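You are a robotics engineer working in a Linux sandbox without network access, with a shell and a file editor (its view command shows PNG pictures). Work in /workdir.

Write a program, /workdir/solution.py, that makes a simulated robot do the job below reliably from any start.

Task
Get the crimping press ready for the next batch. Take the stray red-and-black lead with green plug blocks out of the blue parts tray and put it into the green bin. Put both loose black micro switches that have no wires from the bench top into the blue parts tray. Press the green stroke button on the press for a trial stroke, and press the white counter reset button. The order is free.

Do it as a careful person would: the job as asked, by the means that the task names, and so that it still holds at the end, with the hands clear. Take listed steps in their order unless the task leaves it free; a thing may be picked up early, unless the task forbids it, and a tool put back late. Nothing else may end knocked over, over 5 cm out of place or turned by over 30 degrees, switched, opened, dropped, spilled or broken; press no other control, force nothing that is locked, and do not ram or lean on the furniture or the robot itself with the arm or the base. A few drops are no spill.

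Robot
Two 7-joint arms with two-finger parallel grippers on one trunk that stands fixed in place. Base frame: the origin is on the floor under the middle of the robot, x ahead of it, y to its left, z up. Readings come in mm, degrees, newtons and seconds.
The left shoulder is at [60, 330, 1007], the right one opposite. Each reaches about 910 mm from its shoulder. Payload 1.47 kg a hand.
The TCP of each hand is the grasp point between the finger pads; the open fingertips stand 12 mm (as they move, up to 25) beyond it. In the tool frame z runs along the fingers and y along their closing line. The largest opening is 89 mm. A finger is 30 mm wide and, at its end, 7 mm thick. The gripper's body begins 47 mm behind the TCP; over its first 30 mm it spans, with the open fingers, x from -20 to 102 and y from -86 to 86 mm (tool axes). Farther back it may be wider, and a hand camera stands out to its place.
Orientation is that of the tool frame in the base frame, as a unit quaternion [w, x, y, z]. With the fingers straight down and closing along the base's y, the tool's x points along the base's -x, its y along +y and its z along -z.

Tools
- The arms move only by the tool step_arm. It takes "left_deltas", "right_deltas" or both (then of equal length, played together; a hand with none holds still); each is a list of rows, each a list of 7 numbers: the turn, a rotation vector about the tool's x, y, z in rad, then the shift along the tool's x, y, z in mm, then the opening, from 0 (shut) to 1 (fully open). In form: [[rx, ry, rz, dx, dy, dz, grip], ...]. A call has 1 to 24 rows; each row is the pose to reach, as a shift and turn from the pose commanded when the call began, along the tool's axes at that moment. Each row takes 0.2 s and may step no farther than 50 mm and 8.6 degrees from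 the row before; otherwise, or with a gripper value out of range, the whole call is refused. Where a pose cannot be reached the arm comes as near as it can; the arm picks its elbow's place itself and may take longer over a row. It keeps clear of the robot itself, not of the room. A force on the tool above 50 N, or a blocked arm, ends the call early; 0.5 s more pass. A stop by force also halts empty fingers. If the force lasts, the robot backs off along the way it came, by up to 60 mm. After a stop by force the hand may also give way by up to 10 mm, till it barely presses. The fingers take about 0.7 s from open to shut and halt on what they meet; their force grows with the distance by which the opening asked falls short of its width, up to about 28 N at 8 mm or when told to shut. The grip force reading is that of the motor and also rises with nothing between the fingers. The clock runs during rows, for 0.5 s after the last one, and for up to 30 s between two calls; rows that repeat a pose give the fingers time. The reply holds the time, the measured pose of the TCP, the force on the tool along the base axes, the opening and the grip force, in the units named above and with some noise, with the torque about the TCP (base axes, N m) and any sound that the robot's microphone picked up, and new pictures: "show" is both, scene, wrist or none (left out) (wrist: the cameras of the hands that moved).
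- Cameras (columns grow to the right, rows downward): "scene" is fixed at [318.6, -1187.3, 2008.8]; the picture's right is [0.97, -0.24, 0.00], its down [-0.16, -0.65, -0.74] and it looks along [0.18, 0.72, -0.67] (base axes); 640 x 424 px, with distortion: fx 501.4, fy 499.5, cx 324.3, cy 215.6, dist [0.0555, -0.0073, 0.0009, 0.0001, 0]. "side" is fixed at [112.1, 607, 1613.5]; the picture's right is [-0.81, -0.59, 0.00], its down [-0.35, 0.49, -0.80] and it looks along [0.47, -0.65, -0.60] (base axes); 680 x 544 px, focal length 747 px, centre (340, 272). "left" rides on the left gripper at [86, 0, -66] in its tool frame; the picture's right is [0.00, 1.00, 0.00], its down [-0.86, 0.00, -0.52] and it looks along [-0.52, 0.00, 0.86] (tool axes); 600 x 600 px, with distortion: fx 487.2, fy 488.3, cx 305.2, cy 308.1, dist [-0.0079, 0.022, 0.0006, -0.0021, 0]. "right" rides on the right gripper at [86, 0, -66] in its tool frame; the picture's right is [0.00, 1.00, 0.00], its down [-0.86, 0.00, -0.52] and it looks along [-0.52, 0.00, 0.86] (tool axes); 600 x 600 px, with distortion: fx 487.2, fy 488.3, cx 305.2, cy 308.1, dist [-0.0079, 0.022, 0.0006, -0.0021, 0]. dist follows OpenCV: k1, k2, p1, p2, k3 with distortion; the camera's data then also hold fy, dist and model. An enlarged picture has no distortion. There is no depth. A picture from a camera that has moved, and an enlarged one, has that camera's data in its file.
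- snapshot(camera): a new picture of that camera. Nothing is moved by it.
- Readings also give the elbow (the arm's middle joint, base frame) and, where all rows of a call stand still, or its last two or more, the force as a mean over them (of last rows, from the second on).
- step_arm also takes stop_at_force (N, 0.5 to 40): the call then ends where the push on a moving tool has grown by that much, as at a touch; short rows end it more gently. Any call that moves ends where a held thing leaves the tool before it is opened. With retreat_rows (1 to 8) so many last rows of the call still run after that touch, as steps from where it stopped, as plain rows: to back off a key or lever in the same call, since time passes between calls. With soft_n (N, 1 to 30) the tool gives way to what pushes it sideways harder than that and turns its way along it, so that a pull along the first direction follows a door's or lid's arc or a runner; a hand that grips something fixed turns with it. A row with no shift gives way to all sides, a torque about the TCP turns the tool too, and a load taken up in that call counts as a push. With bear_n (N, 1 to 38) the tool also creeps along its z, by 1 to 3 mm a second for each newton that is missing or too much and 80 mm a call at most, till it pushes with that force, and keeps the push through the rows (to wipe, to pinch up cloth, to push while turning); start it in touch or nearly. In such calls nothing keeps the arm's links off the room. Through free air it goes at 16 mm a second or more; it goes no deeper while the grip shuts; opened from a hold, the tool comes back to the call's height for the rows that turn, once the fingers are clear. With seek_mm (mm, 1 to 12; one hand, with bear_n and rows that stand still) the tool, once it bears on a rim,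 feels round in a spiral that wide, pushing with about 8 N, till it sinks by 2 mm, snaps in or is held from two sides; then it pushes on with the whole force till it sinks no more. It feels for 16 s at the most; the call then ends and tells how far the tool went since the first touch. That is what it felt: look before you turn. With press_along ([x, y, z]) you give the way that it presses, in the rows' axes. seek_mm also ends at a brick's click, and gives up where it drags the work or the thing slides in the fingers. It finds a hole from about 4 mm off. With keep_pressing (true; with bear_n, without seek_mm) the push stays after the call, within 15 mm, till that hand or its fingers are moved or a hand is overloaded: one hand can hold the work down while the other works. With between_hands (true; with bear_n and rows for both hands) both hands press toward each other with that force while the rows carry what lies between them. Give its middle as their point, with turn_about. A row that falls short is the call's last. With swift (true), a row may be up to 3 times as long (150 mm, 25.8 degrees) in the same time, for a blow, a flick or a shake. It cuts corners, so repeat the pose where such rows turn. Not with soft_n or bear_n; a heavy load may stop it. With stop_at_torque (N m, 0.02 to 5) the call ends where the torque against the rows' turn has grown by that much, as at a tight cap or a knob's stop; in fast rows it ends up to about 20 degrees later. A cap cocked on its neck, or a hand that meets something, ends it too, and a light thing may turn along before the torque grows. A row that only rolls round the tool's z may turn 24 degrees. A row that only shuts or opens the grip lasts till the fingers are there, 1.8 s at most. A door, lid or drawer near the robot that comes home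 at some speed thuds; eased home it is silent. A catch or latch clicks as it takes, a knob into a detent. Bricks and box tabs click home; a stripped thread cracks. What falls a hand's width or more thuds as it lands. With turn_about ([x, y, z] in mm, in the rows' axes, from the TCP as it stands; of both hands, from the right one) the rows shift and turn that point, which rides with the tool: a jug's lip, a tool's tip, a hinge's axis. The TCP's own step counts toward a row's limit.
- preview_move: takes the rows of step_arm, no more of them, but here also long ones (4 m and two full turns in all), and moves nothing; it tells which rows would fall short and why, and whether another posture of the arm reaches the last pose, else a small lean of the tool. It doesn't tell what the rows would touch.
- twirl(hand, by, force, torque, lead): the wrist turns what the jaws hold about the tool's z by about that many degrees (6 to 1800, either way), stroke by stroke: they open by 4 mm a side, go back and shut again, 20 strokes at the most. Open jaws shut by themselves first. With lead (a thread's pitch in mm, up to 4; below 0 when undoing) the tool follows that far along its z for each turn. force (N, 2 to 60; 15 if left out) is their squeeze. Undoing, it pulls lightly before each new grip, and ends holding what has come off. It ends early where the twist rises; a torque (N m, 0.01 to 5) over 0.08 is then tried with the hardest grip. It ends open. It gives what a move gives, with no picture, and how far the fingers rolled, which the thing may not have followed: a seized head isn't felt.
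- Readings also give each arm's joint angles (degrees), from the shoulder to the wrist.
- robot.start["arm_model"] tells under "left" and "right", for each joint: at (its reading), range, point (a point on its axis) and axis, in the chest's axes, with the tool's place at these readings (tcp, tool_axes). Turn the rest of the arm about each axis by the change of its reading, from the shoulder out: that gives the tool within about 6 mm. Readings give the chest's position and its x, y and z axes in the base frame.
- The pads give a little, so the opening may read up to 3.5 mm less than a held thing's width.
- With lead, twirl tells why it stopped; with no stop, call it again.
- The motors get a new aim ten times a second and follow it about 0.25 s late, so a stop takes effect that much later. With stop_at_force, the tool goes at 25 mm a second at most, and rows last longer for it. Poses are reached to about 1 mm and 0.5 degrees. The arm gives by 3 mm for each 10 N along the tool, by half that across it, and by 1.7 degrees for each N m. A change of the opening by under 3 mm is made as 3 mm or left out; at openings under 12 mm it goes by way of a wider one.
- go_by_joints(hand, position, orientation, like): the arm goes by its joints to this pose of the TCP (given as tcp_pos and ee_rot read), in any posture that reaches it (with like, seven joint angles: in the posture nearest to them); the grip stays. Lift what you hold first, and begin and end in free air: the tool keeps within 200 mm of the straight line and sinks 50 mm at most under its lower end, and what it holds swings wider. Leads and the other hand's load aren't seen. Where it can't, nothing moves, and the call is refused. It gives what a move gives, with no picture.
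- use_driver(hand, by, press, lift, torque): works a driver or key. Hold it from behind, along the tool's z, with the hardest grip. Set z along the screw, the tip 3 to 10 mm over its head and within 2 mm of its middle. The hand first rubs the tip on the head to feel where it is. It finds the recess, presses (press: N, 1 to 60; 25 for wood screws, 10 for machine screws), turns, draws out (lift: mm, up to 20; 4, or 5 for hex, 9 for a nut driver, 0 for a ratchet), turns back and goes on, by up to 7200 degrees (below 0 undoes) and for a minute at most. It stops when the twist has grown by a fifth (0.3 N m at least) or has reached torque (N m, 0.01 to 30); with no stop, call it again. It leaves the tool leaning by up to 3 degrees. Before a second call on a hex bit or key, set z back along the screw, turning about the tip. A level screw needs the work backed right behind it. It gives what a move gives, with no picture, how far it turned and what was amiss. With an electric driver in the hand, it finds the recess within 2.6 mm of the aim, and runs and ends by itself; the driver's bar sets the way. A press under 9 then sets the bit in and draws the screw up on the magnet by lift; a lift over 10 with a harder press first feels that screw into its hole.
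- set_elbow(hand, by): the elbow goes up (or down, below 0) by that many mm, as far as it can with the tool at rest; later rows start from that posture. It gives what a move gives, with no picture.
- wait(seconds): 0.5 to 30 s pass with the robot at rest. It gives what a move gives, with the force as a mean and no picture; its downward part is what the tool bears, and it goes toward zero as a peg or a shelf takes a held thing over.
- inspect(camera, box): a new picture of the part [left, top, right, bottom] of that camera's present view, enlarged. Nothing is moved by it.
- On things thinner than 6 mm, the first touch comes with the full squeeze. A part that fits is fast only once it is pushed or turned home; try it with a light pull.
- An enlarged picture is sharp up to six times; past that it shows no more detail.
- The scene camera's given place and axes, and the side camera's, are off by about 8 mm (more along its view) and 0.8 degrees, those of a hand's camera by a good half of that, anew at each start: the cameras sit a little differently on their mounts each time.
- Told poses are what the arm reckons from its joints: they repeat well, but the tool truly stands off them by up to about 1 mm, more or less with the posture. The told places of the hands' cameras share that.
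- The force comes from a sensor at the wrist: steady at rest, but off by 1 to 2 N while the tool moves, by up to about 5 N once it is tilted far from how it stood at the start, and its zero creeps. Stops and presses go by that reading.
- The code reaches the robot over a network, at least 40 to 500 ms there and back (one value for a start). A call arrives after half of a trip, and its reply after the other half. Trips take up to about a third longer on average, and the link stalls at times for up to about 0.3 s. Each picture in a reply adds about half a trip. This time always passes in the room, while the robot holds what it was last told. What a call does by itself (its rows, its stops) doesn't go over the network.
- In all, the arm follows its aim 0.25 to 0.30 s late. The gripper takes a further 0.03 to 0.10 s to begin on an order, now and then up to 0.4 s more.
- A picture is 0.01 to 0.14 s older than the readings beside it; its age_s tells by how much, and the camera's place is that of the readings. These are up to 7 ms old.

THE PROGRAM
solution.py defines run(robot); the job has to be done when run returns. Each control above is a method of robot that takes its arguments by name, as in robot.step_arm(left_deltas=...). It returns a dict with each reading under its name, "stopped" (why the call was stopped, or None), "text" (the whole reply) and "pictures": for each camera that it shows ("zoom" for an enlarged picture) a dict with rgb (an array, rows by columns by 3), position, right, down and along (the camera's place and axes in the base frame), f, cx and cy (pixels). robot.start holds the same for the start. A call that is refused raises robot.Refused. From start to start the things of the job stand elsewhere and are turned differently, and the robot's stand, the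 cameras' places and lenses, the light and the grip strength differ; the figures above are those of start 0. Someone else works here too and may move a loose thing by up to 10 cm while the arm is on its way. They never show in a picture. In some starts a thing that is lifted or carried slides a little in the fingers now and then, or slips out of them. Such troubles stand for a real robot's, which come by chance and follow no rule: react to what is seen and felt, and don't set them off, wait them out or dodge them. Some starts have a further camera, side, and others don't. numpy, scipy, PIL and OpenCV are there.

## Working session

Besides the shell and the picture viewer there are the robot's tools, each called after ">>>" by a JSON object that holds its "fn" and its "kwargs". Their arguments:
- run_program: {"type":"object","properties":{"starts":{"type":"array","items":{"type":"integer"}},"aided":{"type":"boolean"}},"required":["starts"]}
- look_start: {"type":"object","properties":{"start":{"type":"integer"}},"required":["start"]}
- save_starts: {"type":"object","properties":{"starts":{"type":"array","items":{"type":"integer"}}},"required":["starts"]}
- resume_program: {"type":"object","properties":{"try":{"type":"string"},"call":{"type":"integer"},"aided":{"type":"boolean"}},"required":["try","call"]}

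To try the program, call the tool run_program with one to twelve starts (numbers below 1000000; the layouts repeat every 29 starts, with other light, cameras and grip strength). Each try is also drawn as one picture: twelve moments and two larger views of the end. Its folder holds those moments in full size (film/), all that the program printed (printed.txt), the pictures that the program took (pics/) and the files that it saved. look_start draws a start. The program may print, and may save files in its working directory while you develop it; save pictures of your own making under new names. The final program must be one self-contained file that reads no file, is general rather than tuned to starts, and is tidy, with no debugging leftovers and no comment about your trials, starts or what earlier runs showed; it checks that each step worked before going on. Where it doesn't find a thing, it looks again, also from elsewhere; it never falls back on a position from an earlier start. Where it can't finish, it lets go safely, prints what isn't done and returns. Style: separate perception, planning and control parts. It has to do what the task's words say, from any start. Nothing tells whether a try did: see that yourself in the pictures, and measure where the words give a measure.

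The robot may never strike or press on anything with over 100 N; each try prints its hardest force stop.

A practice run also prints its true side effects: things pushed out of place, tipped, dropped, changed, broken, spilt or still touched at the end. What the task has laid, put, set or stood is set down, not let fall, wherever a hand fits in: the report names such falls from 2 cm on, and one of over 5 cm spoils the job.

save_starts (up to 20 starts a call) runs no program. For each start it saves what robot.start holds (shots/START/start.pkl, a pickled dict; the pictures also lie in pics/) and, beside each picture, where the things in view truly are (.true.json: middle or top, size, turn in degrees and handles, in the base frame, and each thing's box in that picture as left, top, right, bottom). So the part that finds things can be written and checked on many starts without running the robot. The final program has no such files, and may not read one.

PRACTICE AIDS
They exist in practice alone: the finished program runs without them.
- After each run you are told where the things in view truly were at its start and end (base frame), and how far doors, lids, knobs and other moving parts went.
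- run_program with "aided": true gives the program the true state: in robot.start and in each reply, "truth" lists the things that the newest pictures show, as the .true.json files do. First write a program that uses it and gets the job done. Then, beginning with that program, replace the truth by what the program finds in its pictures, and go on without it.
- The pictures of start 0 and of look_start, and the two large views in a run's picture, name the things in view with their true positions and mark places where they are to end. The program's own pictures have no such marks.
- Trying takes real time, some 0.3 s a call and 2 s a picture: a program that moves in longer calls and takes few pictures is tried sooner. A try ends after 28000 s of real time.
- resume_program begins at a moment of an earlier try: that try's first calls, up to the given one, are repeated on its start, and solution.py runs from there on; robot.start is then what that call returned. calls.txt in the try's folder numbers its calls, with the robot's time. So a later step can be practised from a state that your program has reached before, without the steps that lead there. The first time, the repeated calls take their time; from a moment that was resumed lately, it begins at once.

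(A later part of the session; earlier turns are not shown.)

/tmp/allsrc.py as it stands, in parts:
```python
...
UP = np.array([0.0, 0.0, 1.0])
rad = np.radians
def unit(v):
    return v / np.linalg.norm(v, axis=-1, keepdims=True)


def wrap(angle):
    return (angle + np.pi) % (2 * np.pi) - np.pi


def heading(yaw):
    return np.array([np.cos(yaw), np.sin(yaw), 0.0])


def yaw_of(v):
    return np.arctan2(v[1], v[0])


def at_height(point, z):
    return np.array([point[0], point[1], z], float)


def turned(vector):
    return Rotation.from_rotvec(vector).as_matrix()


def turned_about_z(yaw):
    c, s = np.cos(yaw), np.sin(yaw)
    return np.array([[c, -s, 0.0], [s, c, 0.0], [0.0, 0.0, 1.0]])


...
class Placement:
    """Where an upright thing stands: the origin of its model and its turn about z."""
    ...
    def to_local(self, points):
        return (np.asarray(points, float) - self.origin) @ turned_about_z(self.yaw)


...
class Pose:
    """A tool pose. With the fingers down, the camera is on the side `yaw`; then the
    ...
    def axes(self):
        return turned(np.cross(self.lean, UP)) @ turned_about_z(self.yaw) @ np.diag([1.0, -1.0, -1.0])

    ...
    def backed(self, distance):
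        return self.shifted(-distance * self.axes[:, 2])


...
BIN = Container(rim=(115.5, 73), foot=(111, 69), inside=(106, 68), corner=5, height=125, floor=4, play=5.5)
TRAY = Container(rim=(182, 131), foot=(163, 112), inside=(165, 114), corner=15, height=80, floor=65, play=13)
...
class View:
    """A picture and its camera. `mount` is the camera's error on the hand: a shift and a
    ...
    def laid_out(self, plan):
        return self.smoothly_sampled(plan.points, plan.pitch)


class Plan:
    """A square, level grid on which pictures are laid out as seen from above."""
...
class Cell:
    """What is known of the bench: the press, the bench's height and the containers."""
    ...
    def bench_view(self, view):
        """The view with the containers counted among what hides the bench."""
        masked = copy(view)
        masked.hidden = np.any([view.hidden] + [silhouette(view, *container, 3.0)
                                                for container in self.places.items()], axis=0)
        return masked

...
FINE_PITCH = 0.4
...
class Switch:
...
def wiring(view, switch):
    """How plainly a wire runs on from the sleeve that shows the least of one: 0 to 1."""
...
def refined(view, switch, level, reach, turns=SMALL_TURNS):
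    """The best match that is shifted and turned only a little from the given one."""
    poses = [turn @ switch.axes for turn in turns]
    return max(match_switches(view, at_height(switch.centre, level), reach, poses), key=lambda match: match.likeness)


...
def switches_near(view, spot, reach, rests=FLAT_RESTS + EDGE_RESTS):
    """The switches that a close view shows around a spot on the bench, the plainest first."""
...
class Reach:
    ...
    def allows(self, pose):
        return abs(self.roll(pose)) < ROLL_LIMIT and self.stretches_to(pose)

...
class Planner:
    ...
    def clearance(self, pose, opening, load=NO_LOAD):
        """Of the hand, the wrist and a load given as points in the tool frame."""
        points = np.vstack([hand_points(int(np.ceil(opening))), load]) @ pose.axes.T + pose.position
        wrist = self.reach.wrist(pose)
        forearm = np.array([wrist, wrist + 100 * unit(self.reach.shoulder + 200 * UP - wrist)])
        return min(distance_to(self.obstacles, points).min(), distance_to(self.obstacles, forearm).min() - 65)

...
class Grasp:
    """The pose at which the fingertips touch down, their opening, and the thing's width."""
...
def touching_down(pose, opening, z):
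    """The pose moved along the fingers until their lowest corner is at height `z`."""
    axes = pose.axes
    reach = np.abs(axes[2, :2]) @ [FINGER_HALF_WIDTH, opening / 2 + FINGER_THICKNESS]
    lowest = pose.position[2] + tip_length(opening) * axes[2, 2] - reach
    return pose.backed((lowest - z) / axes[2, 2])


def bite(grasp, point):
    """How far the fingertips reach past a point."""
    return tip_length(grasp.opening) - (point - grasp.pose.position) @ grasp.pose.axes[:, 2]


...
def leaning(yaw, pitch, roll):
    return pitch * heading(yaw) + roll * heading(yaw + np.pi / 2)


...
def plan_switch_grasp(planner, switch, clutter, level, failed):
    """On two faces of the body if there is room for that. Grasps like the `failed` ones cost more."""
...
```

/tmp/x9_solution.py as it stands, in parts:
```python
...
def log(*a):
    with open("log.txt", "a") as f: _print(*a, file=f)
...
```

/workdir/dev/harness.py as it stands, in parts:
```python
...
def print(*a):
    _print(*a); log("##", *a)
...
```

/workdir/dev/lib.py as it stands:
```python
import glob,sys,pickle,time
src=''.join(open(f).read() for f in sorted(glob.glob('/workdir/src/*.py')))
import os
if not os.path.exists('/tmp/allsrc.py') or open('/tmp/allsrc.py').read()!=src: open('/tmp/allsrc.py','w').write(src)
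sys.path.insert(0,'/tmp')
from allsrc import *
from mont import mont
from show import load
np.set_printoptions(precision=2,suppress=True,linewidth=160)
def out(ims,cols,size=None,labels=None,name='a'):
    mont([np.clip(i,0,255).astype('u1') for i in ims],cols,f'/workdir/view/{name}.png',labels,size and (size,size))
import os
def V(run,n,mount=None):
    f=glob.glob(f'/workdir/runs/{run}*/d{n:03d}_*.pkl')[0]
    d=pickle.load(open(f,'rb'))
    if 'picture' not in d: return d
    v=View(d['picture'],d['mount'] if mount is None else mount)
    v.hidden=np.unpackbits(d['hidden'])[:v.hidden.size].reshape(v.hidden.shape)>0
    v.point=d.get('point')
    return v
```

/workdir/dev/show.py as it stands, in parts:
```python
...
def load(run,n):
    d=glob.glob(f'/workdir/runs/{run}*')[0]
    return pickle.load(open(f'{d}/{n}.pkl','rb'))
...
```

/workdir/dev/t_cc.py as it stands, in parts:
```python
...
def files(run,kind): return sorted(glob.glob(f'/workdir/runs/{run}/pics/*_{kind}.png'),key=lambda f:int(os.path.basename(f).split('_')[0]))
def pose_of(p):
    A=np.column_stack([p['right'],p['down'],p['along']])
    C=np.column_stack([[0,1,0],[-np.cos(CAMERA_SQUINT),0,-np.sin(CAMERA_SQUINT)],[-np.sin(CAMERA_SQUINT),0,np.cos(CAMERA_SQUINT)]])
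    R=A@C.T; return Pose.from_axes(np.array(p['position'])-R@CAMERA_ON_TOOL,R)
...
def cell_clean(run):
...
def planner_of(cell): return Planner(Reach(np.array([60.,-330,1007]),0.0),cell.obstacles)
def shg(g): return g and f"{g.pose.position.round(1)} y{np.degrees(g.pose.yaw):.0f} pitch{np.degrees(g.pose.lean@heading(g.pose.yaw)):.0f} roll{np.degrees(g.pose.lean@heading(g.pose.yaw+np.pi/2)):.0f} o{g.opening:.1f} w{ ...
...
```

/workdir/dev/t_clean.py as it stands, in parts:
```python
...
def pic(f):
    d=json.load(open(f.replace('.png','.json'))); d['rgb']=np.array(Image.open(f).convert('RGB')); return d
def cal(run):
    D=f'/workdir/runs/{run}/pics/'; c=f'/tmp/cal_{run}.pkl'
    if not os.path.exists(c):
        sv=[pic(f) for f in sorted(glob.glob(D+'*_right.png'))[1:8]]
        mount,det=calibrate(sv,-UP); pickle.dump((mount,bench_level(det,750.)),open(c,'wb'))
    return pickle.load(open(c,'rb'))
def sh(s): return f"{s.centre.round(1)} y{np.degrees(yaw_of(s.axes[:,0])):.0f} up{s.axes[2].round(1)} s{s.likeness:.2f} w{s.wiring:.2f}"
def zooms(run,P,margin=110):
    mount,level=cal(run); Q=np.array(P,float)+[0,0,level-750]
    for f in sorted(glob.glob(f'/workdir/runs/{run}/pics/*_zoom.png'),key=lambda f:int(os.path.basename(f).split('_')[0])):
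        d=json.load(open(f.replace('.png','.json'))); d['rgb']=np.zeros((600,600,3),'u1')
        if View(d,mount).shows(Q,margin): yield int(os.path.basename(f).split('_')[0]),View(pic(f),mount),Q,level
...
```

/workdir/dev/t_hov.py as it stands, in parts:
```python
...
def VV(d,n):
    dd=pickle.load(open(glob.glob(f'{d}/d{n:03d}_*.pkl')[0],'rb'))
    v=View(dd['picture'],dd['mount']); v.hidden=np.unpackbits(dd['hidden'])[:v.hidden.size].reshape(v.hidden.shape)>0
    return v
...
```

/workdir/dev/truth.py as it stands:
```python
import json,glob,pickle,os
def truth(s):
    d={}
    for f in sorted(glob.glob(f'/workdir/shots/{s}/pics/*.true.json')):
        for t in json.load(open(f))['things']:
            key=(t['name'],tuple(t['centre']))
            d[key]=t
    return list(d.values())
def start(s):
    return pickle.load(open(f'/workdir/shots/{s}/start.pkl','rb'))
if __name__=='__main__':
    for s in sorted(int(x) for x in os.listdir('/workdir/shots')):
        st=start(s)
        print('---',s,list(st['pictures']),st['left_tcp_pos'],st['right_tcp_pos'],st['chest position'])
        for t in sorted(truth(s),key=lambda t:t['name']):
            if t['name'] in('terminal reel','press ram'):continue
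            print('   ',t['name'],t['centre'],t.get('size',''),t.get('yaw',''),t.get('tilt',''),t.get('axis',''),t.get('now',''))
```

```bash
cd /workdir/dev; cat > t_gr.py <<'EOF'
from t_cc import *
from truth import truth,start
class NoClutter:
    def cost(self,p): return 0.0
def true_cell(s):
    T=truth(s); g=lambda n:[t for t in T if t['name']==n]
    b=g('stroke button')[0]
    cell=Cell(Placement(np.array(b['centre']),0.0),750.)
    tr,bi=g('parts tray')[0],g('parts bin')[0]
    cell.places={TRAY:Placement(at_height(tr['centre'],750),rad(tr['yaw'])),BIN:Placement(at_height(bi['centre'],750),rad(bi['yaw']+90))}
    sw=[]
    for t in g('spare micro switch'):
        A=turned_about_z(rad(t['yaw'])); sw.append(Switch(np.array(t['centre'])+[0,0,.25],A,1))
    return cell,sw
if __name__=='__main__':
  for s in range(29):
    cell,sw=true_cell(s); P=planner_of(cell)
    for w in sw:
        g=plan_switch_grasp(P,w,NoClutter(),750.,[])
        if g is None: print(s,w.centre,None); continue
        turn=np.degrees(wrap(2*(g.pose.yaw-w.yaw))/2); b=bite(g,w.centre)
        if abs(turn)>1 or b<2.5 or np.linalg.norm(g.pose.lean)>0.01:
            print(s,w.centre,cell.places[BIN].to_local(w.centre).round(),f'turn {turn:.0f} bite {b:.1f} slide {(g.pose.position-w.centre)@g.pose.axes[:,0]:.0f} clear {min(P.clearance(g.pose.backed(d),g.opening) for d in (0,30,60)):.0f}',shg(g))
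EOF
time python t_gr.py
```

```text
0 [ 677.   -305.    753.25] [217.  67.   3.] turn -15 bite 3.2 slide 10 clear 8 [ 686.1 -309.2  774.3] y333 pitch0 roll0 o35.2 w23.2
1 [528.   -50.   753.25] [375.  66.   3.] turn 0 bite 1.7 slide 5 clear 20 [529.1 -48.7 776.6] y50 pitch8 roll0 o32.3 w20.3
4 [ 398.   -269.    753.25] [146. 101.   3.] turn -15 bite 0.0 slide 5 clear 9 [ 395.9 -269.8  778.3] y372 pitch16 roll0 o30.2 w23.2
5 [ 537.   -194.    753.25] [173.  95.   3.] turn 0 bite 1.0 slide 0 clear 13 [ 534.7 -191.7  776.6] y-45 pitch8 roll0 o32.3 w20.3
7 [ 430.   -361.    753.25] [ 113. -124.    3.] turn 0 bite 0.0 slide -5 clear 13 [ 428.5 -359.5  778.1] y135 pitch-16 roll-0 o32.3 w20.3
14 [ 545.   -259.    753.25] [158.  74.   3.] turn 45 bite 0.0 slide -5 clear 10 [ 543.6 -256.   777.5] y61 pitch-16 roll-0 o39.9 w27.9
15 [ 516.   -246.    753.25] [  51. -135.    3.] turn 0 bite 1.0 slide -0 clear 11 [ 517.8 -243.2  776.6] y57 pitch-8 roll-0 o32.3 w20.3
16 [ 484.   -204.    753.25] [-163.  -18.    3.] turn 0 bite 0.3 slide -9 clear 13 [ 484.6 -202.6  779.1] y65 pitch-24 roll-0 o32.3 w20.3
real	0m59.028s
user	0m59.076s
sys	0m0.076s
```

```bash
cd /workdir/dev; cat > t_gr2.py <<'EOF'
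from t_gr import *
s,k=int(sys.argv[1]),int(sys.argv[2])
cell,sw=true_cell(s); P=planner_of(cell); w=sw[k]; print(w.centre,np.degrees(w.yaw)); pts=w.points
for turn in range(0,360,15):
    best={}
    yaw=w.yaw+rad(turn); along,across=heading(yaw),heading(yaw+np.pi/2); spread=(pts-w.centre)@across
    for gap,slide,pitch,roll in product((6,3.5),(0,5,-5,10,-10,13,-13),(0,4,-4,8,-8,12,-12,16,-16,20,-20,24,-24,30,-30),(0,3,-3,6,-6)):
        o=np.ptp(spread)+2*gap; mid=w.centre+(spread.max()+spread.min())/2*across+slide*along
        g=Grasp(touching_down(Pose(mid,yaw,leaning(yaw,rad(pitch),rad(roll))),o,750.),o,np.ptp(spread))
        b=bite(g,w.centre)-abs(np.sin(rad(roll)))*np.ptp(spread)/2
        if b<-1.5 or not P.reach.allows(g.pose): continue
        if all(b<=best.get(m,(-9,))[0] for m in (3,8)): continue
        c=P.clearance(g.pose,o)
        if c>3: c=min(c,P.clearance(g.pose.backed(30),o),P.clearance(g.pose.backed(60),o))
        for m in (3,8):
            if c>m and b>best.get(m,(-9,))[0]: best[m]=(round(b,1),gap,slide,pitch,roll,round(c))
    if best: print(turn,round(np.degrees(wrap(yaw))),{m:tuple(float(x) for x in v) for m,v in best.items()})
EOF
time python t_gr2.py 14 0
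```

```text
[ 545.   -259.    753.25] -164.0
30 -134 {3: (1.2, 3.5, -13.0, 0.0, 3.0, 6.0), 8: (-1.4, 3.5, 13.0, 30.0, 3.0, 9.0)}
45 -119 {3: (0.7, 3.5, 13.0, 30.0, 0.0, 7.0), 8: (-0.8, 3.5, 10.0, 30.0, 0.0, 9.0)}
60 -104 {3: (1.0, 3.5, 13.0, 8.0, -3.0, 3.0), 8: (-0.8, 3.5, 10.0, 30.0, 0.0, 9.0)}
75 -89 {3: (0.7, 3.5, 13.0, 30.0, 0.0, 5.0), 8: (-1.1, 3.5, 13.0, 30.0, -3.0, 8.0)}
90 -74 {3: (0.7, 3.5, 13.0, 30.0, 0.0, 6.0), 8: (-0.8, 3.5, 10.0, 30.0, 0.0, 8.0)}
105 -59 {3: (1.5, 3.5, 13.0, 24.0, 0.0, 3.0), 8: (-0.8, 3.5, 10.0, 30.0, 0.0, 9.0)}
120 -44 {3: (0.7, 3.5, 13.0, 30.0, 0.0, 6.0), 8: (-0.8, 3.5, 10.0, 30.0, 0.0, 9.0)}
210 46 {3: (-0.2, 3.5, -13.0, -20.0, -3.0, 4.0)}
225 61 {3: (1.9, 6.0, -13.0, -20.0, 0.0, 11.0), 8: (1.9, 6.0, -13.0, -20.0, 0.0, 11.0)}
240 76 {3: (1.9, 6.0, -13.0, -20.0, 0.0, 10.0), 8: (1.9, 6.0, -13.0, -20.0, 0.0, 10.0)}
255 91 {3: (1.9, 6.0, -13.0, -20.0, 0.0, 7.0), 8: (1.5, 6.0, -13.0, -24.0, 0.0, 9.0)}
270 106 {3: (1.9, 3.5, -13.0, -20.0, 0.0, 4.0), 8: (-0.8, 3.5, -10.0, -30.0, 0.0, 8.0)}
285 121 {3: (1.9, 3.5, -13.0, -20.0, 0.0, 5.0), 8: (-0.8, 3.5, -10.0, -30.0, 0.0, 9.0)}
300 136 {3: (0.7, 3.5, -13.0, -30.0, 0.0, 6.0), 8: (-0.8, 3.5, -10.0, -30.0, 0.0, 9.0)}
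real	0m35.163s
user	0m35.265s
sys	0m0.068s
```

```bash
cd /workdir/dev; cat > t_246.py <<'EOF'
from t_cc import *
run='030_start246'; cell,mount,sv=cell_clean(run)
v=cell.bench_view(View(pic(f'/workdir/runs/{run}/pics/484_zoom.png'),mount))
for s in switches_near(v,at_height([545,-259],cell.level),35): print(sh(s))
EOF
python t_246.py; ls ../runs/030_start246/pics | grep png | sed 's/.png//' | tail -n +45 | tr '\n' ' '
```

```text
[ 527.4 -285.4  765. ] y-120 up[0. 1. 0.] s0.48 w0.14
177_zoom 181_right 182_zoom 184_right 185_zoom 187_right 188_zoom 191_right 192_zoom 196_right 197_zoom 200_right 212_right 221_right 226_right 227_zoom 229_right 230_zoom 231_zoom 232_zoom 235_right 236_zoom 238_right 239_zoom 241_right 242_zoom 243_zoom 247_right 248_zoom 251_right 252_zoom 253_zoom 255_right 256_zoom 259_right 260_zoom 262_right 263_zoom 265_right 266_zoom 268_right 269_zoom 271_right 272_zoom 273_zoom 275_zoom 276_zoom 277_zoom 279_right 280_zoom 283_right 284_zoom 289_right 290_zoom 291_zoom 296_right 298_right 301_right 303_right 305_right 309_right 311_right 316_right 317_zoom 318_zoom 320_right 321_zoom 323_right 324_zoom 326_right 327_zoom 328_zoom 329_zoom 330_zoom 331_zoom 335_right 336_zoom 339_right 340_zoom 341_zoom 344_right 346_zoom 349_right 350_zoom 352_right 353_zoom 356_right 357_zoom 361_right 362_zoom 366_right 367_zoom 369_right 370_zoom 372_right 373_zoom 375_right 376_zoom 379_right 380_zoom 383_right 384_zoom 388_right 389_zoom 391_right 392_zoom 394_right 395_zoom 398_right 399_zoom 401_right 402_zoom 405_right 406_zoom 408_right 409_zoom 412_right 413_zoom 417_right 418_zoom 421_right 422_zoom 424_right 425_zoom 426_zoom 427_zoom 429_right 430_zoom 432_right 433_zoom 434_zoom 435_zoom 436_zoom 439_right 440_zoom 441_zoom 443_right 444_zoom 445_zoom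 447_right 448_zoom 453_right 455_right 457_right 460_right 462_right 464_right 467_right 472_right 473_zoom 474_zoom 476_right 477_zoom 479_right 480_zoom 483_right 484_zoom 486_right 487_zoom 490_right 496_right 498_right 501_right 503_right 505_right 509_right 512_right 515_right 516_zoom 517_zoom 519_right 520_zoom 523_right 524_zoom 528_right 529_zoom 531_right 532_zoom 533_zoom 535_right 536_zoom 538_right 539_zoom 540_zoom 541_zoom 542_zoom 543_zoom 544_zoom 546_right 547_zoom 550_right 551_zoom 553_right 554_zoom 556_right 557_zoom 558_zoom 559_zoom 560_zoom 561_zoom 562_zoom 564_right 565_zoom 566_zoom 568_right 569_zoom 575_right 577_right 579_right 582_right 585_right 587_right 589_right 593_right 594_zoom 595_zoom 598_right 599_zoom 601_right 602_zoom 604_right 605_zoom 607_right 608_zoom 612_right 613_zoom 614_zoom 615_zoom 616_zoom 618_right 619_zoom 621_right 622_zoom 626_right 627_zoom 630_right 631_zoom 636_right 637_zoom 639_right 640_zoom 643_right 644_zoom 648_right 649_zoom 652_right 653_zoom 657_right 658_zoom 660_right 661_zoom 662_zoom 663_zoom 666_right 667_zoom 669_right 670_zoom 671_zoom 672_zoom 674_right 675_zoom 678_right 679_zoom 681_right 682_zoom 683_zoom 686_right 687_zoom 688_zoom 690_right 691_zoom 695_right 697_right 699_right 703_right 707_right 709_right 712_right 717_right 718_zoom 719_zoom 721_right 722_zoom 723_zoom 725_right 726_zoom 728_right 729_zoom 731_right 732_zoom 736_right 746_right 754_right 760_right 762_right 764_right 766_right 768_right 770_right 774_right 777_right 778_zoom 779_zoom 782_right 783_zoom 784_zoom 785_zoom 787_right 788_zoom 790_right 791_zoom 793_right 794_zoom 796_right 797_zoom 798_zoom 799_zoom 800_zoom 802_right 803_zoom 805_right 806_zoom 808_right 809_zoom 810_zoom 811_zoom 812_zoom 813_zoom 815_right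 816_zoom 817_zoom 819_right 820_zoom 
```

```bash
cd /workdir/dev; time python t_clean.py 030_start246 "[527,-285,760]" 140
```

```text
185 -84 []
321 -83 []
480 5 ['[ 527.  -285.8  765. ] y-120 up[0. 1. 0.] s0.52 w0.03']
484 86 ['[ 527.4 -285.8  765. ] y-120 up[0. 1. 0.] s0.58 w0.15']
487 142 ['[ 527.4 -285.8  765. ] y-120 up[0. 1. 0.] s0.53 w0.01']
520 95 ['[ 527.8 -285.8  765. ] y-120 up[0. 1. 0.] s0.54 w0.07']
524 -74 []
599 -84 []
726 4 ['[ 527.  -285.4  765. ] y-120 up[0. 1. 0.] s0.53 w0.03']
729 87 ['[ 527.4 -286.2  765. ] y-120 up[0. 1. 0.] s0.57 w0.17']
732 142 ['[ 528.2 -285.8  765. ] y-120 up[0. 1. 0.] s0.52 w0.02']
real	0m17.742s
user	0m17.661s
sys	0m0.260s
```

View /workdir/view/a.png

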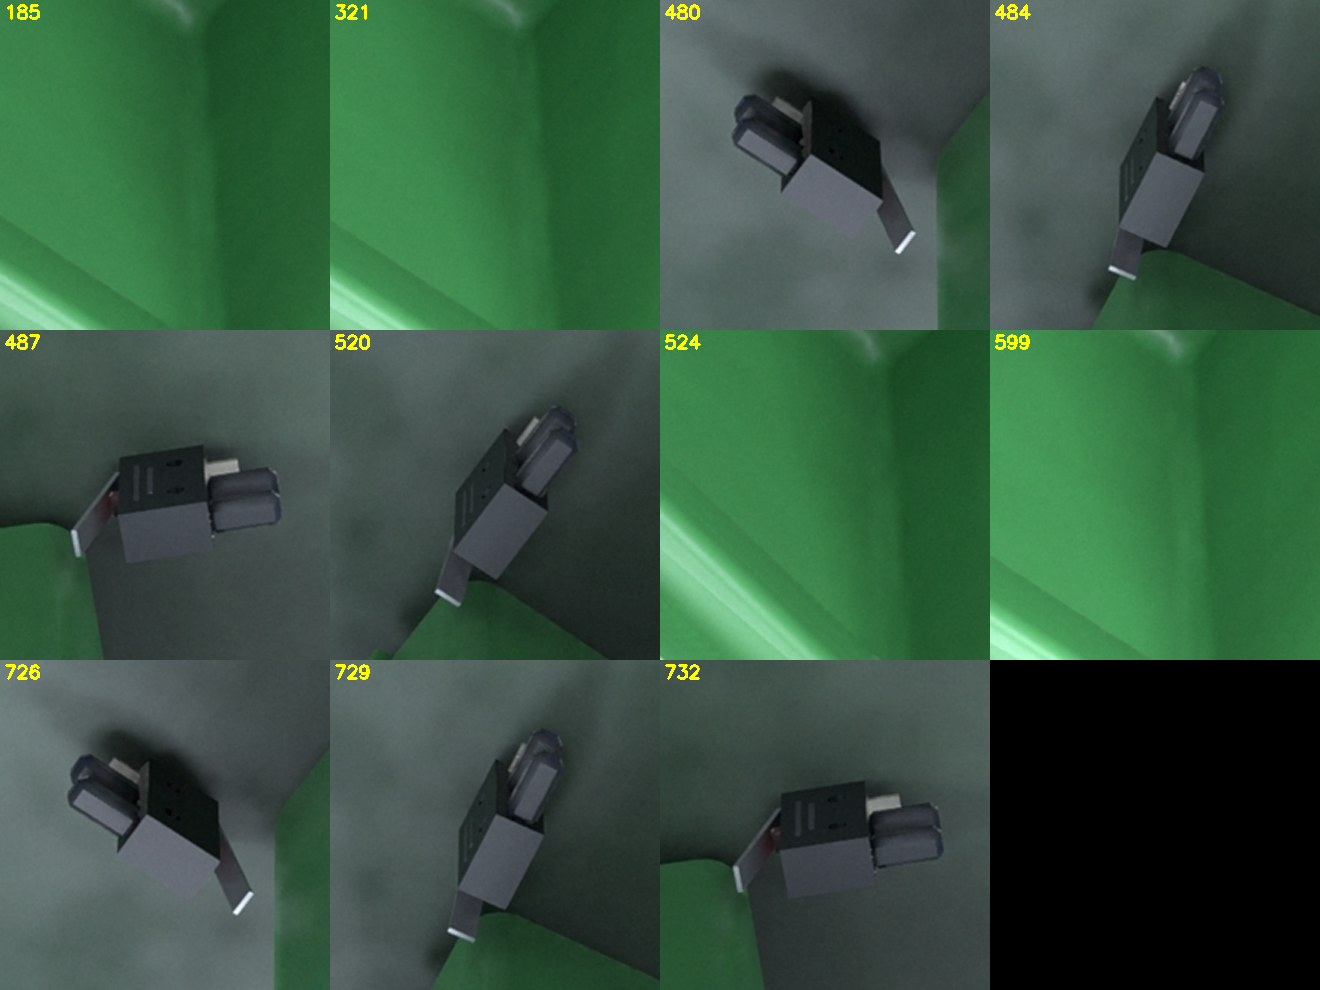

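```bash
cd /workdir/dev
cat > t_240.py <<'EOF'
from t_cc import *
run='030_start240'; cell,mount,sv=cell_clean(run); level=cell.level
Z=[(n,cell.bench_view(v)) for n,v,Q,l in zooms(run,[436,1,758])]
print([n for n,v in Z])
Q=at_height([436,1],level)
first=None
for n,v in Z[:14]:
    f=switches_near(v,Q,8)
    if first is None and f and f[0].likeness>.55: first=f[0]
for n,v in Z[:14]:
    f=switches_near(v,Q,8)
    g=refined(v,first,level,6.0); 
    SM=[np.eye(3)]+[turned(rad(7)*heading(w)) for w in rad(np.arange(0,360,45))]
    g2=refined(v,refined(v,g,level,3.0,SM),level,2.0)
    print(n,round(np.degrees(yaw_of(v.origin-Q))),[sh(s) for s in f],'| guided',sh(replace(g,wiring=wiring(v,g))),'|',sh(replace(g2,wiring=wiring(v,g2))))
EOF
time python t_240.py
```

```text
[156, 161, 182, 186, 265, 279, 295, 362, 365, 401, 451, 456, 473, 474, 537, 564, 591, 593, 649, 678, 724, 728, 751, 755]
156 162 ['[434.8   0.2 751.2] y-96 up[-0.  -0.4 -0.9] s0.66 w0.04'] | guided [434.8   0.2 751.2] y-96 up[-0.  -0.4 -0.9] s0.66 w0.04 | [434.8   0.2 752. ] y-96 up[ 0.  -0.5 -0.9] s0.72 w0.03
161 -39 ['[431.2   1.  747.1] y-84 up[0. 0. 1.] s0.39 w0.02'] | guided [434.4   0.2 751.2] y-92 up[-0.  -0.4 -0.9] s0.47 w0.02 | [435.6   0.2 752.1] y-93 up[-0.  -0.5 -0.9] s0.60 w0.02
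182 139 ['[435.2   0.2 751.9] y-102 up[ 0.2 -0.3 -0.9] s0.64 w0.01'] | guided [436.    0.6 751.2] y-96 up[-0.  -0.4 -0.9] s0.65 w0.01 | [436.    0.6 751.2] y-96 up[-0.  -0.4 -0.9] s0.65 w0.01
186 139 ['[435.2   0.2 751.9] y-102 up[ 0.2 -0.3 -0.9] s0.63 w0.00'] | guided [436.    0.6 751.2] y-96 up[-0.  -0.4 -0.9] s0.65 w0.00 | [436.    0.6 751.2] y-96 up[-0.  -0.4 -0.9] s0.65 w0.00
265 -33 ['[435.6   1.  751. ] y-94 up[-0.  -0.4 -0.9] s0.47 w0.02'] | guided [435.2   1.  751.2] y-92 up[-0.  -0.4 -0.9] s0.46 w0.02 | [435.6   0.6 752. ] y-96 up[ 0.1 -0.5 -0.9] s0.60 w0.01
279 -44 ['[430.8   1.4 747.1] y-84 up[0. 0. 1.] s0.38 w0.02'] | guided [434.8   0.6 751.2] y-92 up[-0.  -0.4 -0.9] s0.48 w0.02 | [435.2   0.2 752.1] y-95 up[-0.  -0.5 -0.9] s0.63 w0.02
295 -27 ['[436.    1.8 751. ] y-94 up[-0.  -0.4 -0.9] s0.43 w0.01'] | guided [436.    1.8 751.2] y-92 up[-0.  -0.4 -0.9] s0.43 w0.01 | [436.8   1.  752. ] y-96 up[ 0.1 -0.5 -0.9] s0.54 w0.02
362 68 ['[433.2   0.6 747.2] y-106 up[ 0.  0. -1.] s0.38 w0.11'] | guided [436.    1.8 751.2] y-96 up[-0.  -0.4 -0.9] s0.61 w0.06 | [436.4   1.8 752. ] y-96 up[ 0.  -0.5 -0.9] s0.68 w0.04
365 -38 ['[430.8   1.4 747.1] y-84 up[0. 0. 1.] s0.38 w0.02'] | guided [434.4   0.6 751.2] y-92 up[-0.  -0.4 -0.9] s0.47 w0.02 | [435.2   0.2 752.1] y-95 up[-0.  -0.5 -0.9] s0.63 w0.02
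401 83 ['[432.4  -1.  747.2] y-110 up[ 0.  0. -1.] s0.42 w0.34'] | guided [434.8   1.  751.2] y-98 up[-0.  -0.4 -0.9] s0.62 w0.22 | [434.8   1.  751.2] y-98 up[-0.  -0.4 -0.9] s0.62 w0.22
451 132 ['[435.2   0.2 751.8] y-102 up[ 0.2 -0.3 -0.9] s0.60 w0.00'] | guided [435.6   0.6 751.2] y-96 up[-0.  -0.4 -0.9] s0.70 w0.02 | [435.6   0.6 751.2] y-96 up[-0.  -0.4 -0.9] s0.70 w0.02
456 -38 ['[430.8   1.  747.1] y-84 up[0. 0. 1.] s0.39 w0.03'] | guided [434.4   0.2 751.2] y-92 up[-0.  -0.4 -0.9] s0.48 w0.02 | [435.2  -0.2 752.1] y-95 up[-0.  -0.5 -0.9] s0.62 w0.01
473 118 ['[434.4  -0.6 747.2] y-102 up[ 0.  0. -1.] s0.59 w0.00'] | guided [435.2   0.6 751.2] y-96 up[-0.  -0.4 -0.9] s0.69 w0.00 | [435.6   0.6 752. ] y-96 up[ 0.  -0.5 -0.9] s0.71 w0.00
474 118 ['[434.4  -0.6 747.2] y-102 up[ 0.  0. -1.] s0.60 w0.02'] | guided [435.2   0.6 751.2] y-96 up[-0.  -0.4 -0.9] s0.68 w0.02 | [435.6   0.6 752. ] y-96 up[ 0.  -0.5 -0.9] s0.71 w0.02
real	1m1.643s
user	1m2.008s
sys	0m0.294s
```

```bash
cd /workdir/dev; cat t_app.py; grep -h -A1 "appeared_at" ../runs/*/log.txt | grep -v "^--" | paste - - | awk '{print $NF}' | sort | uniq -c; python - <<'EOF'
from t_cc import *
run='030_start246'
ims=[pic(f'/workdir/runs/{run}/pics/{n}_right.png')['rgb'] for n in (490,736,746,754)]
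out(ims,2,600,['490','736','746','754'])
EOF
```

```text
from lib import *
from t_hov import VV
import re
ims=[];lab=[]
for D in sys.argv[1:]:
    D='/workdir/runs/'+D; L=open(D+'/log.txt').read().split('\n')
    for i,l in enumerate(L):
        if l.startswith('> appeared_at') and 'False' in L[i+1]:
            p=np.array(eval(l[14:])); looks=[int(x.split()[1]) for x in L[:i] if x.startswith('  look')][-2:]
            for n in looks:
                v=VV(D,n); im=v.rgb.copy(); cv2.circle(im,tuple(v.project(p).astype(int)),22,(255,255,0),1); ims.append(im[200:520,140:460]*1.3); lab.append(str(n))
out(ims,2,560,lab)
      2 False
     32 True
```

View /workdir/view/a.png

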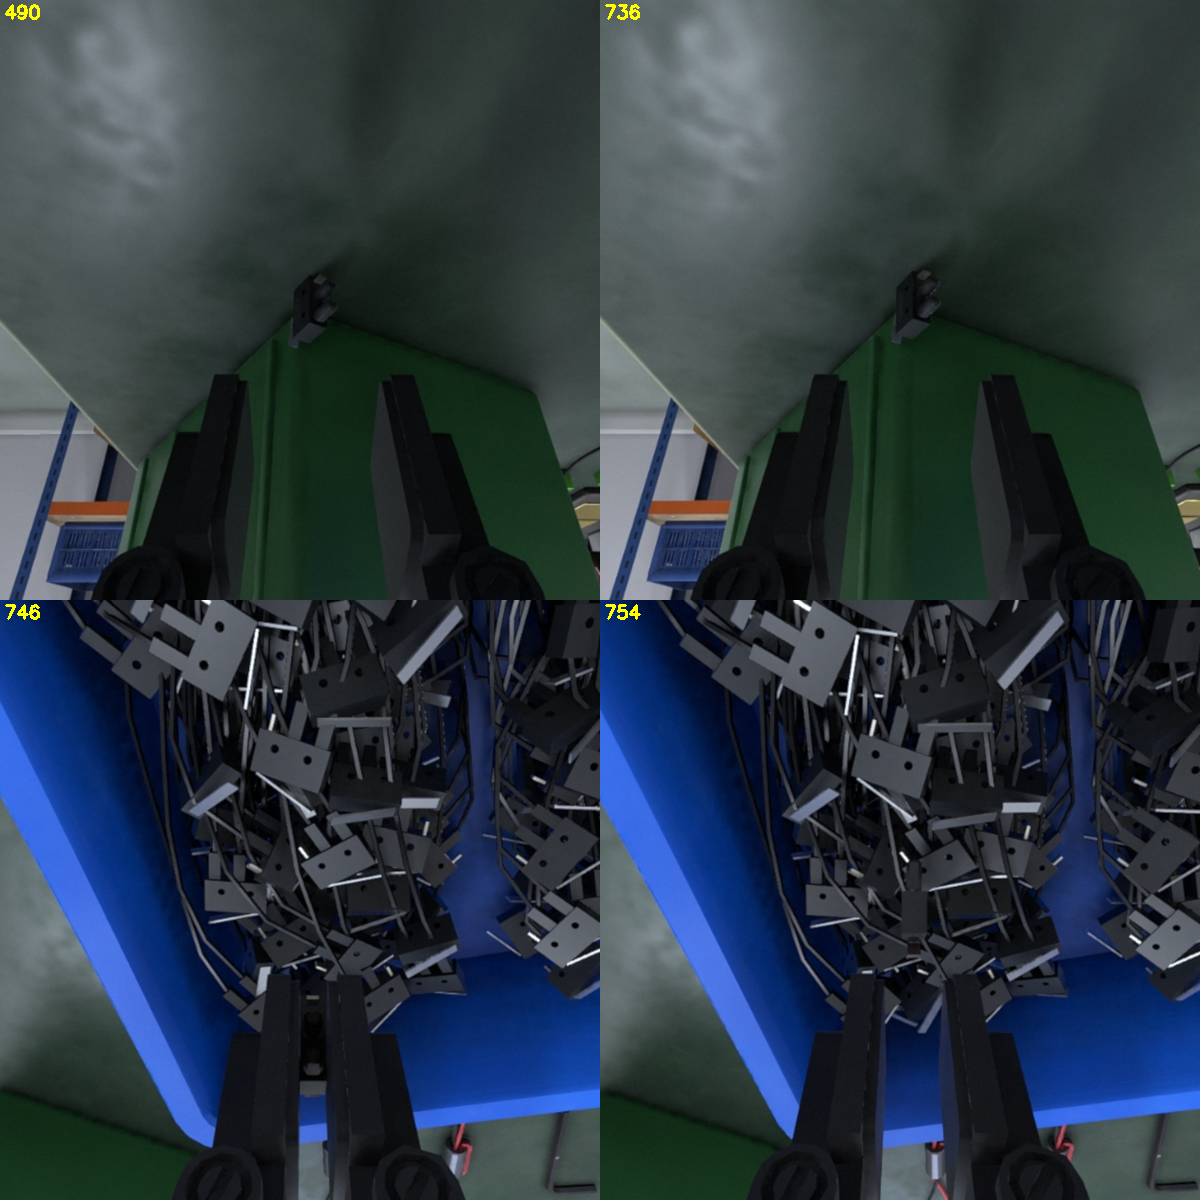

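```bash
cd /workdir/dev; cat > t_app2.py <<'EOF'
from t_cc import *
from t_hov import VV
def score(before,after,spot):
    old,new=(np.log(view.laid_out(Plan(spot,h,FINE_PITCH)).mean(-1)+15) for view,h in ((before,17),(after,14)))
    x,y=cv2.minMaxLoc(cv2.matchTemplate(old,new,cv2.TM_CCOEFF_NORMED))[3]
    change=new-old[y:y+len(new),x:x+len(new)]
    return cv2.blur(np.abs(change-np.median(change)),(13,13)).max()
def old(before,after,spot):
    o,n=(np.log(view.laid_out(Plan(spot,h,FINE_PITCH)).mean(-1)+15) for view,h in ((before,11),(after,8)))
    return cv2.matchTemplate(o,n,cv2.TM_CCOEFF_NORMED).max()
def pairs():
    for f in sorted(glob.glob('/workdir/runs/*/log.txt')):
        D=os.path.dirname(f); L=open(f).read().split('\n')
        for i,l in enumerate(L):
            if l.startswith('> appeared_at'):
                p=np.array(eval(l[14:])); looks=[int(x.split()[1]) for x in L[:i] if x.startswith('  look')][-2:]
                yield D[14:],VV(D,looks[0]),VV(D,looks[1]),p
    for D in sorted(glob.glob('/workdir/runs/030_*')+glob.glob('/workdir/runs/021_*')):
        run=D[14:]; mount,level=cal(run); F=files(run,'right'); J=[json.load(open(f.replace('.png','.json'))) for f in F]
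        for k in range(len(F)-1):
            if np.linalg.norm(np.subtract(J[k]['position'],J[k+1]['position']))<8 and J[k]['position'][2]<990:
                ps=pose_of(J[k]); p=ps.position+ps.axes[:,2]*20-43*UP
                yield run,View(pic(F[k]),mount),View(pic(F[k+1]),mount),p
if __name__=='__main__':
  for D,a,b,p in pairs():
    w=unit(at_height(a.origin-p,0)); s=np.cross(UP,w)
    neg=[p+32*w,p+32*s+10*w,p-32*s+10*w]
    print(D,f'{np.linalg.norm(a.origin-b.origin):.1f} pos {score(a,b,p):.2f} old {old(a,b,p):.2f} neg',[round(float(score(a,b,q)),2) for q in neg],[round(float(old(a,b,q)),2) for q in neg])
EOF
time python t_app2.py
```

```text
020_start174 1.5 pos 1.02 old 0.17 neg [0.41, 0.78, 0.44] [0.85, 0.98, 0.98]
020_start174 1.0 pos 1.45 old 0.23 neg [0.19, 0.19, 0.15] [0.98, 0.98, 0.98]
020_start175 1.0 pos 1.17 old 0.17 neg [0.4, 0.19, 0.22] [0.98, 0.98, 0.97]
020_start175 1.4 pos 1.36 old 0.20 neg [0.65, 0.28, 0.22] [0.97, 0.98, 0.94]
020_start179 2.3 pos 1.27 old 0.33 neg [0.32, 0.19, 0.23] [0.97, 0.97, 0.98]
020_start179 1.8 pos 1.12 old 0.17 neg [0.69, 0.89, 0.73] [0.96, 0.94, 0.91]
020_start182 1.9 pos 1.36 old 0.39 neg [0.58, 0.23, 0.17] [0.93, 0.91, 0.98]
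020_start182 0.7 pos 0.74 old 0.50 neg [0.27, 0.24, 0.19] [0.98, 0.97, 0.97]
020_start190 1.9 pos 1.09 old 0.31 neg [0.43, 0.28, 0.19] [0.97, 0.98, 0.97]
020_start190 2.7 pos 1.82 old -0.19 neg [0.49, 0.73, 0.33] [0.98, 0.94, 0.8]
020_start194 1.4 pos 1.28 old 0.42 neg [0.2, 0.45, 0.14] [0.93, 0.99, 0.99]
020_start194 1.5 pos 1.37 old 0.38 neg [0.75, 0.38, 0.25] [0.98, 0.98, 0.97]
020_start200 2.2 pos 1.14 old 0.26 neg [1.09, 0.19, 0.17] [0.95, 0.97, 0.95]
020_start200 1.4 pos 1.52 old 0.33 neg [0.91, 0.42, 0.22] [0.78, 0.98, 0.96]
020_start202 2.6 pos 1.04 old 0.57 neg [0.93, 0.19, 0.23] [0.91, 0.96, 0.98]
020_start202 1.8 pos 1.26 old 0.20 neg [0.37, 0.26, 0.22] [0.95, 0.97, 0.93]
022_start14 1.0 pos 1.46 old 0.20 neg [0.57, 0.25, 0.19] [0.96, 0.97, 0.98]
022_start14 1.2 pos 0.92 old 0.18 neg [0.19, 0.19, 0.15] [0.97, 0.92, 0.98]
022_start2 1.2 pos 1.01 old 0.31 neg [1.14, 0.2, 0.21] [0.95, 0.98, 0.96]
022_start225 1.1 pos 1.38 old 0.08 neg [1.17, 0.16, 0.14] [0.88, 0.97, 0.99]
022_start8 1.4 pos 1.38 old 0.40 neg [0.88, 0.23, 0.18] [0.94, 0.94, 0.97]
023_start225 1.8 pos 0.98 old 0.38 neg [0.46, 0.28, 0.25] [0.95, 0.96, 0.96]
024_start2 1.2 pos 1.19 old 0.22 neg [0.32, 0.44, 0.51] [0.89, 0.95, 0.85]
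025_start1 1.3 pos 1.21 old 0.25 neg [0.59, 0.16, 0.25] [0.95, 0.93, 0.95]
025_start1 0.5 pos 1.01 old 0.15 neg [0.42, 0.12, 0.15] [0.94, 0.97, 0.94]
025_start21 1.0 pos 0.56 old 0.47 neg [0.15, 0.16, 0.2] [0.98, 0.97, 0.94]
025_start21 2.5 pos 0.99 old 0.85 neg [0.4, 0.5, 1.09] [0.96, 0.95, 0.91]
025_start22 2.0 pos 1.24 old 0.20 neg [1.16, 0.14, 0.19] [0.91, 0.99, 0.97]
025_start27 0.8 pos 0.93 old 0.36 neg [0.46, 0.13, 0.15] [0.99, 0.99, 0.96]
025_start5 1.7 pos 1.48 old 0.23 neg [0.3, 0.11, 0.22] [0.98, 0.94, 0.99]
025_start8 1.1 pos 1.28 old 0.40 neg [0.68, 0.24, 0.19] [0.96, 0.87, 0.97]
026_start27 3.1 pos 1.07 old 0.22 neg [0.33, 0.19, 0.63] [0.94, 0.96, 0.73]
028_start22 0.9 pos 1.33 old 0.49 neg [1.08, 1.09, 0.22] [0.71, 0.8, 0.98]
029_start8 0.8 pos 1.32 old 0.89 neg [0.89, 0.25, 0.2] [0.73, 0.97, 0.96]
021_start205 2.0 pos 0.90 old 0.24 neg [0.21, 0.17, 0.18] [0.92, 0.98, 0.98]
021_start205 0.9 pos 1.60 old -0.12 neg [0.48, 0.15, 0.19] [0.95, 0.98, 0.96]
021_start207 2.3 pos 0.81 old 0.32 neg [0.23, 0.22, 0.15] [0.88, 0.98, 0.99]
021_start207 2.1 pos 1.24 old 0.37 neg [0.34, 0.2, 0.24] [0.87, 0.98, 0.97]
021_start208 2.0 pos 1.16 old 0.18 neg [0.41, 0.25, 0.22] [0.97, 0.92, 0.95]
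021_start208 2.5 pos 1.31 old 0.36 neg [0.9, 0.56, 0.49] [0.9, 0.97, 0.9]
021_start210 1.1 pos 1.74 old 0.28 neg [0.46, 0.24, 0.26] [0.92, 0.99, 0.98]
021_start210 1.9 pos 1.05 old 0.52 neg [0.59, 0.22, 0.16] [0.93, 0.94, 0.96]
021_start211 0.7 pos 1.32 old 0.25 neg [0.2, 0.28, 0.21] [0.95, 0.88, 0.98]
021_start211 0.3 pos 1.07 old 0.39 neg [0.4, 0.19, 0.2] [0.97, 0.98, 0.97]
021_start214 1.4 pos 0.70 old 0.23 neg [0.22, 0.17, 0.21] [0.96, 0.92, 0.97]
021_start214 1.0 pos 1.19 old 0.59 neg [0.41, 0.14, 0.2] [0.94, 0.98, 0.93]
021_start217 1.4 pos 1.50 old 0.29 neg [0.38, 0.23, 0.32] [0.94, 0.95, 0.94]
021_start217 0.3 pos 0.96 old 0.15 neg [0.99, 0.16, 0.21] [0.96, 0.97, 0.95]
021_start219 1.1 pos 1.00 old 0.22 neg [0.8, 0.33, 0.18] [0.97, 0.98, 0.96]
021_start219 1.2 pos 1.26 old 0.33 neg [0.36, 0.27, 0.43] [0.96, 0.97, 0.94]
021_start222 0.7 pos 1.08 old 0.14 neg [0.32, 0.21, 0.17] [0.96, 0.96, 0.95]
021_start224 0.8 pos 0.58 old 0.43 neg [0.25, 0.17, 0.19] [0.98, 0.95, 0.97]
021_start224 2.2 pos 1.38 old 0.30 neg [1.07, 0.23, 0.27] [0.8, 0.97, 0.99]
021_start225 2.8 pos 1.28 old 0.16 neg [1.11, 0.22, 0.15] [0.91, 0.96, 0.97]
021_start230 2.2 pos 1.51 old 0.19 neg [0.39, 0.29, 0.21] [0.95, 0.95, 0.96]
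021_start230 1.4 pos 0.97 old 0.34 neg [0.58, 0.19, 0.18] [0.96, 0.97, 0.95]
030_start206 1.0 pos 1.15 old 0.39 neg [0.8, 0.32, 0.13] [0.98, 1.0, 0.99]
030_start206 0.4 pos 1.38 old 0.07 neg [0.44, 0.29, 0.13] [0.97, 0.96, 0.97]
030_start209 1.2 pos 1.55 old 0.19 neg [0.37, 0.25, 0.26] [0.83, 0.96, 0.96]
030_start209 0.9 pos 1.47 old 0.12 neg [0.65, 0.17, 0.16] [0.94, 1.0, 0.93]
030_start212 0.8 pos 1.13 old 0.37 neg [0.2, 0.22, 0.19] [0.96, 0.98, 0.9]
030_start212 1.2 pos 0.88 old 0.24 neg [0.21, 0.22, 0.24] [0.97, 0.97, 0.96]
030_start213 0.8 pos 0.82 old 0.32 neg [0.78, 0.17, 0.2] [0.82, 0.97, 0.99]
030_start213 0.7 pos 1.15 old 0.29 neg [0.25, 0.22, 0.11] [0.97, 0.98, 0.98]
030_start215 1.5 pos 0.75 old 0.29 neg [0.24, 0.16, 0.19] [0.99, 0.93, 0.98]
030_start215 1.7 pos 1.24 old 0.14 neg [0.22, 0.16, 0.22] [0.98, 0.98, 0.95]
030_start216 1.5 pos 1.11 old 0.19 neg [0.84, 0.14, 0.22] [0.95, 0.96, 0.96]
030_start216 1.8 pos 1.07 old 0.11 neg [0.41, 0.18, 0.4] [0.94, 0.98, 0.98]
030_start233 0.8 pos 1.12 old 0.36 neg [0.84, 0.18, 0.26] [0.98, 0.96, 0.94]
030_start233 1.6 pos 1.33 old 0.25 neg [0.33, 0.18, 0.24] [0.97, 0.98, 0.91]
030_start237 0.7 pos 1.48 old 0.27 neg [0.23, 0.17, 0.19] [0.97, 0.96, 0.98]
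030_start237 1.3 pos 1.00 old 0.15 neg [0.76, 0.59, 0.54] [0.96, 0.94, 0.92]
030_start240 0.5 pos 1.19 old 0.24 neg [0.39, 0.23, 0.19] [0.92, 0.9, 0.99]
030_start246 1.9 pos 1.48 old 0.44 neg [0.5, 0.23, 0.19] [0.97, 0.97, 0.96]
030_start246 2.2 pos 0.70 old 0.67 neg [0.56, 0.21, 0.25] [0.95, 0.97, 0.93]
030_start253 1.6 pos 0.59 old 0.46 neg [0.29, 0.3, 0.27] [0.97, 0.9, 0.94]
030_start253 1.7 pos 1.10 old 0.54 neg [0.84, 0.25, 0.37] [0.9, 0.95, 0.98]
030_start254 0.7 pos 1.28 old 0.23 neg [1.06, 0.18, 0.19] [0.94, 0.97, 0.95]
030_start254 1.4 pos 1.47 old 0.21 neg [0.38, 0.35, 0.25] [0.89, 0.96, 0.97]
real	1m46.675s
user	2m21.015s
sys	0m1.978s
```

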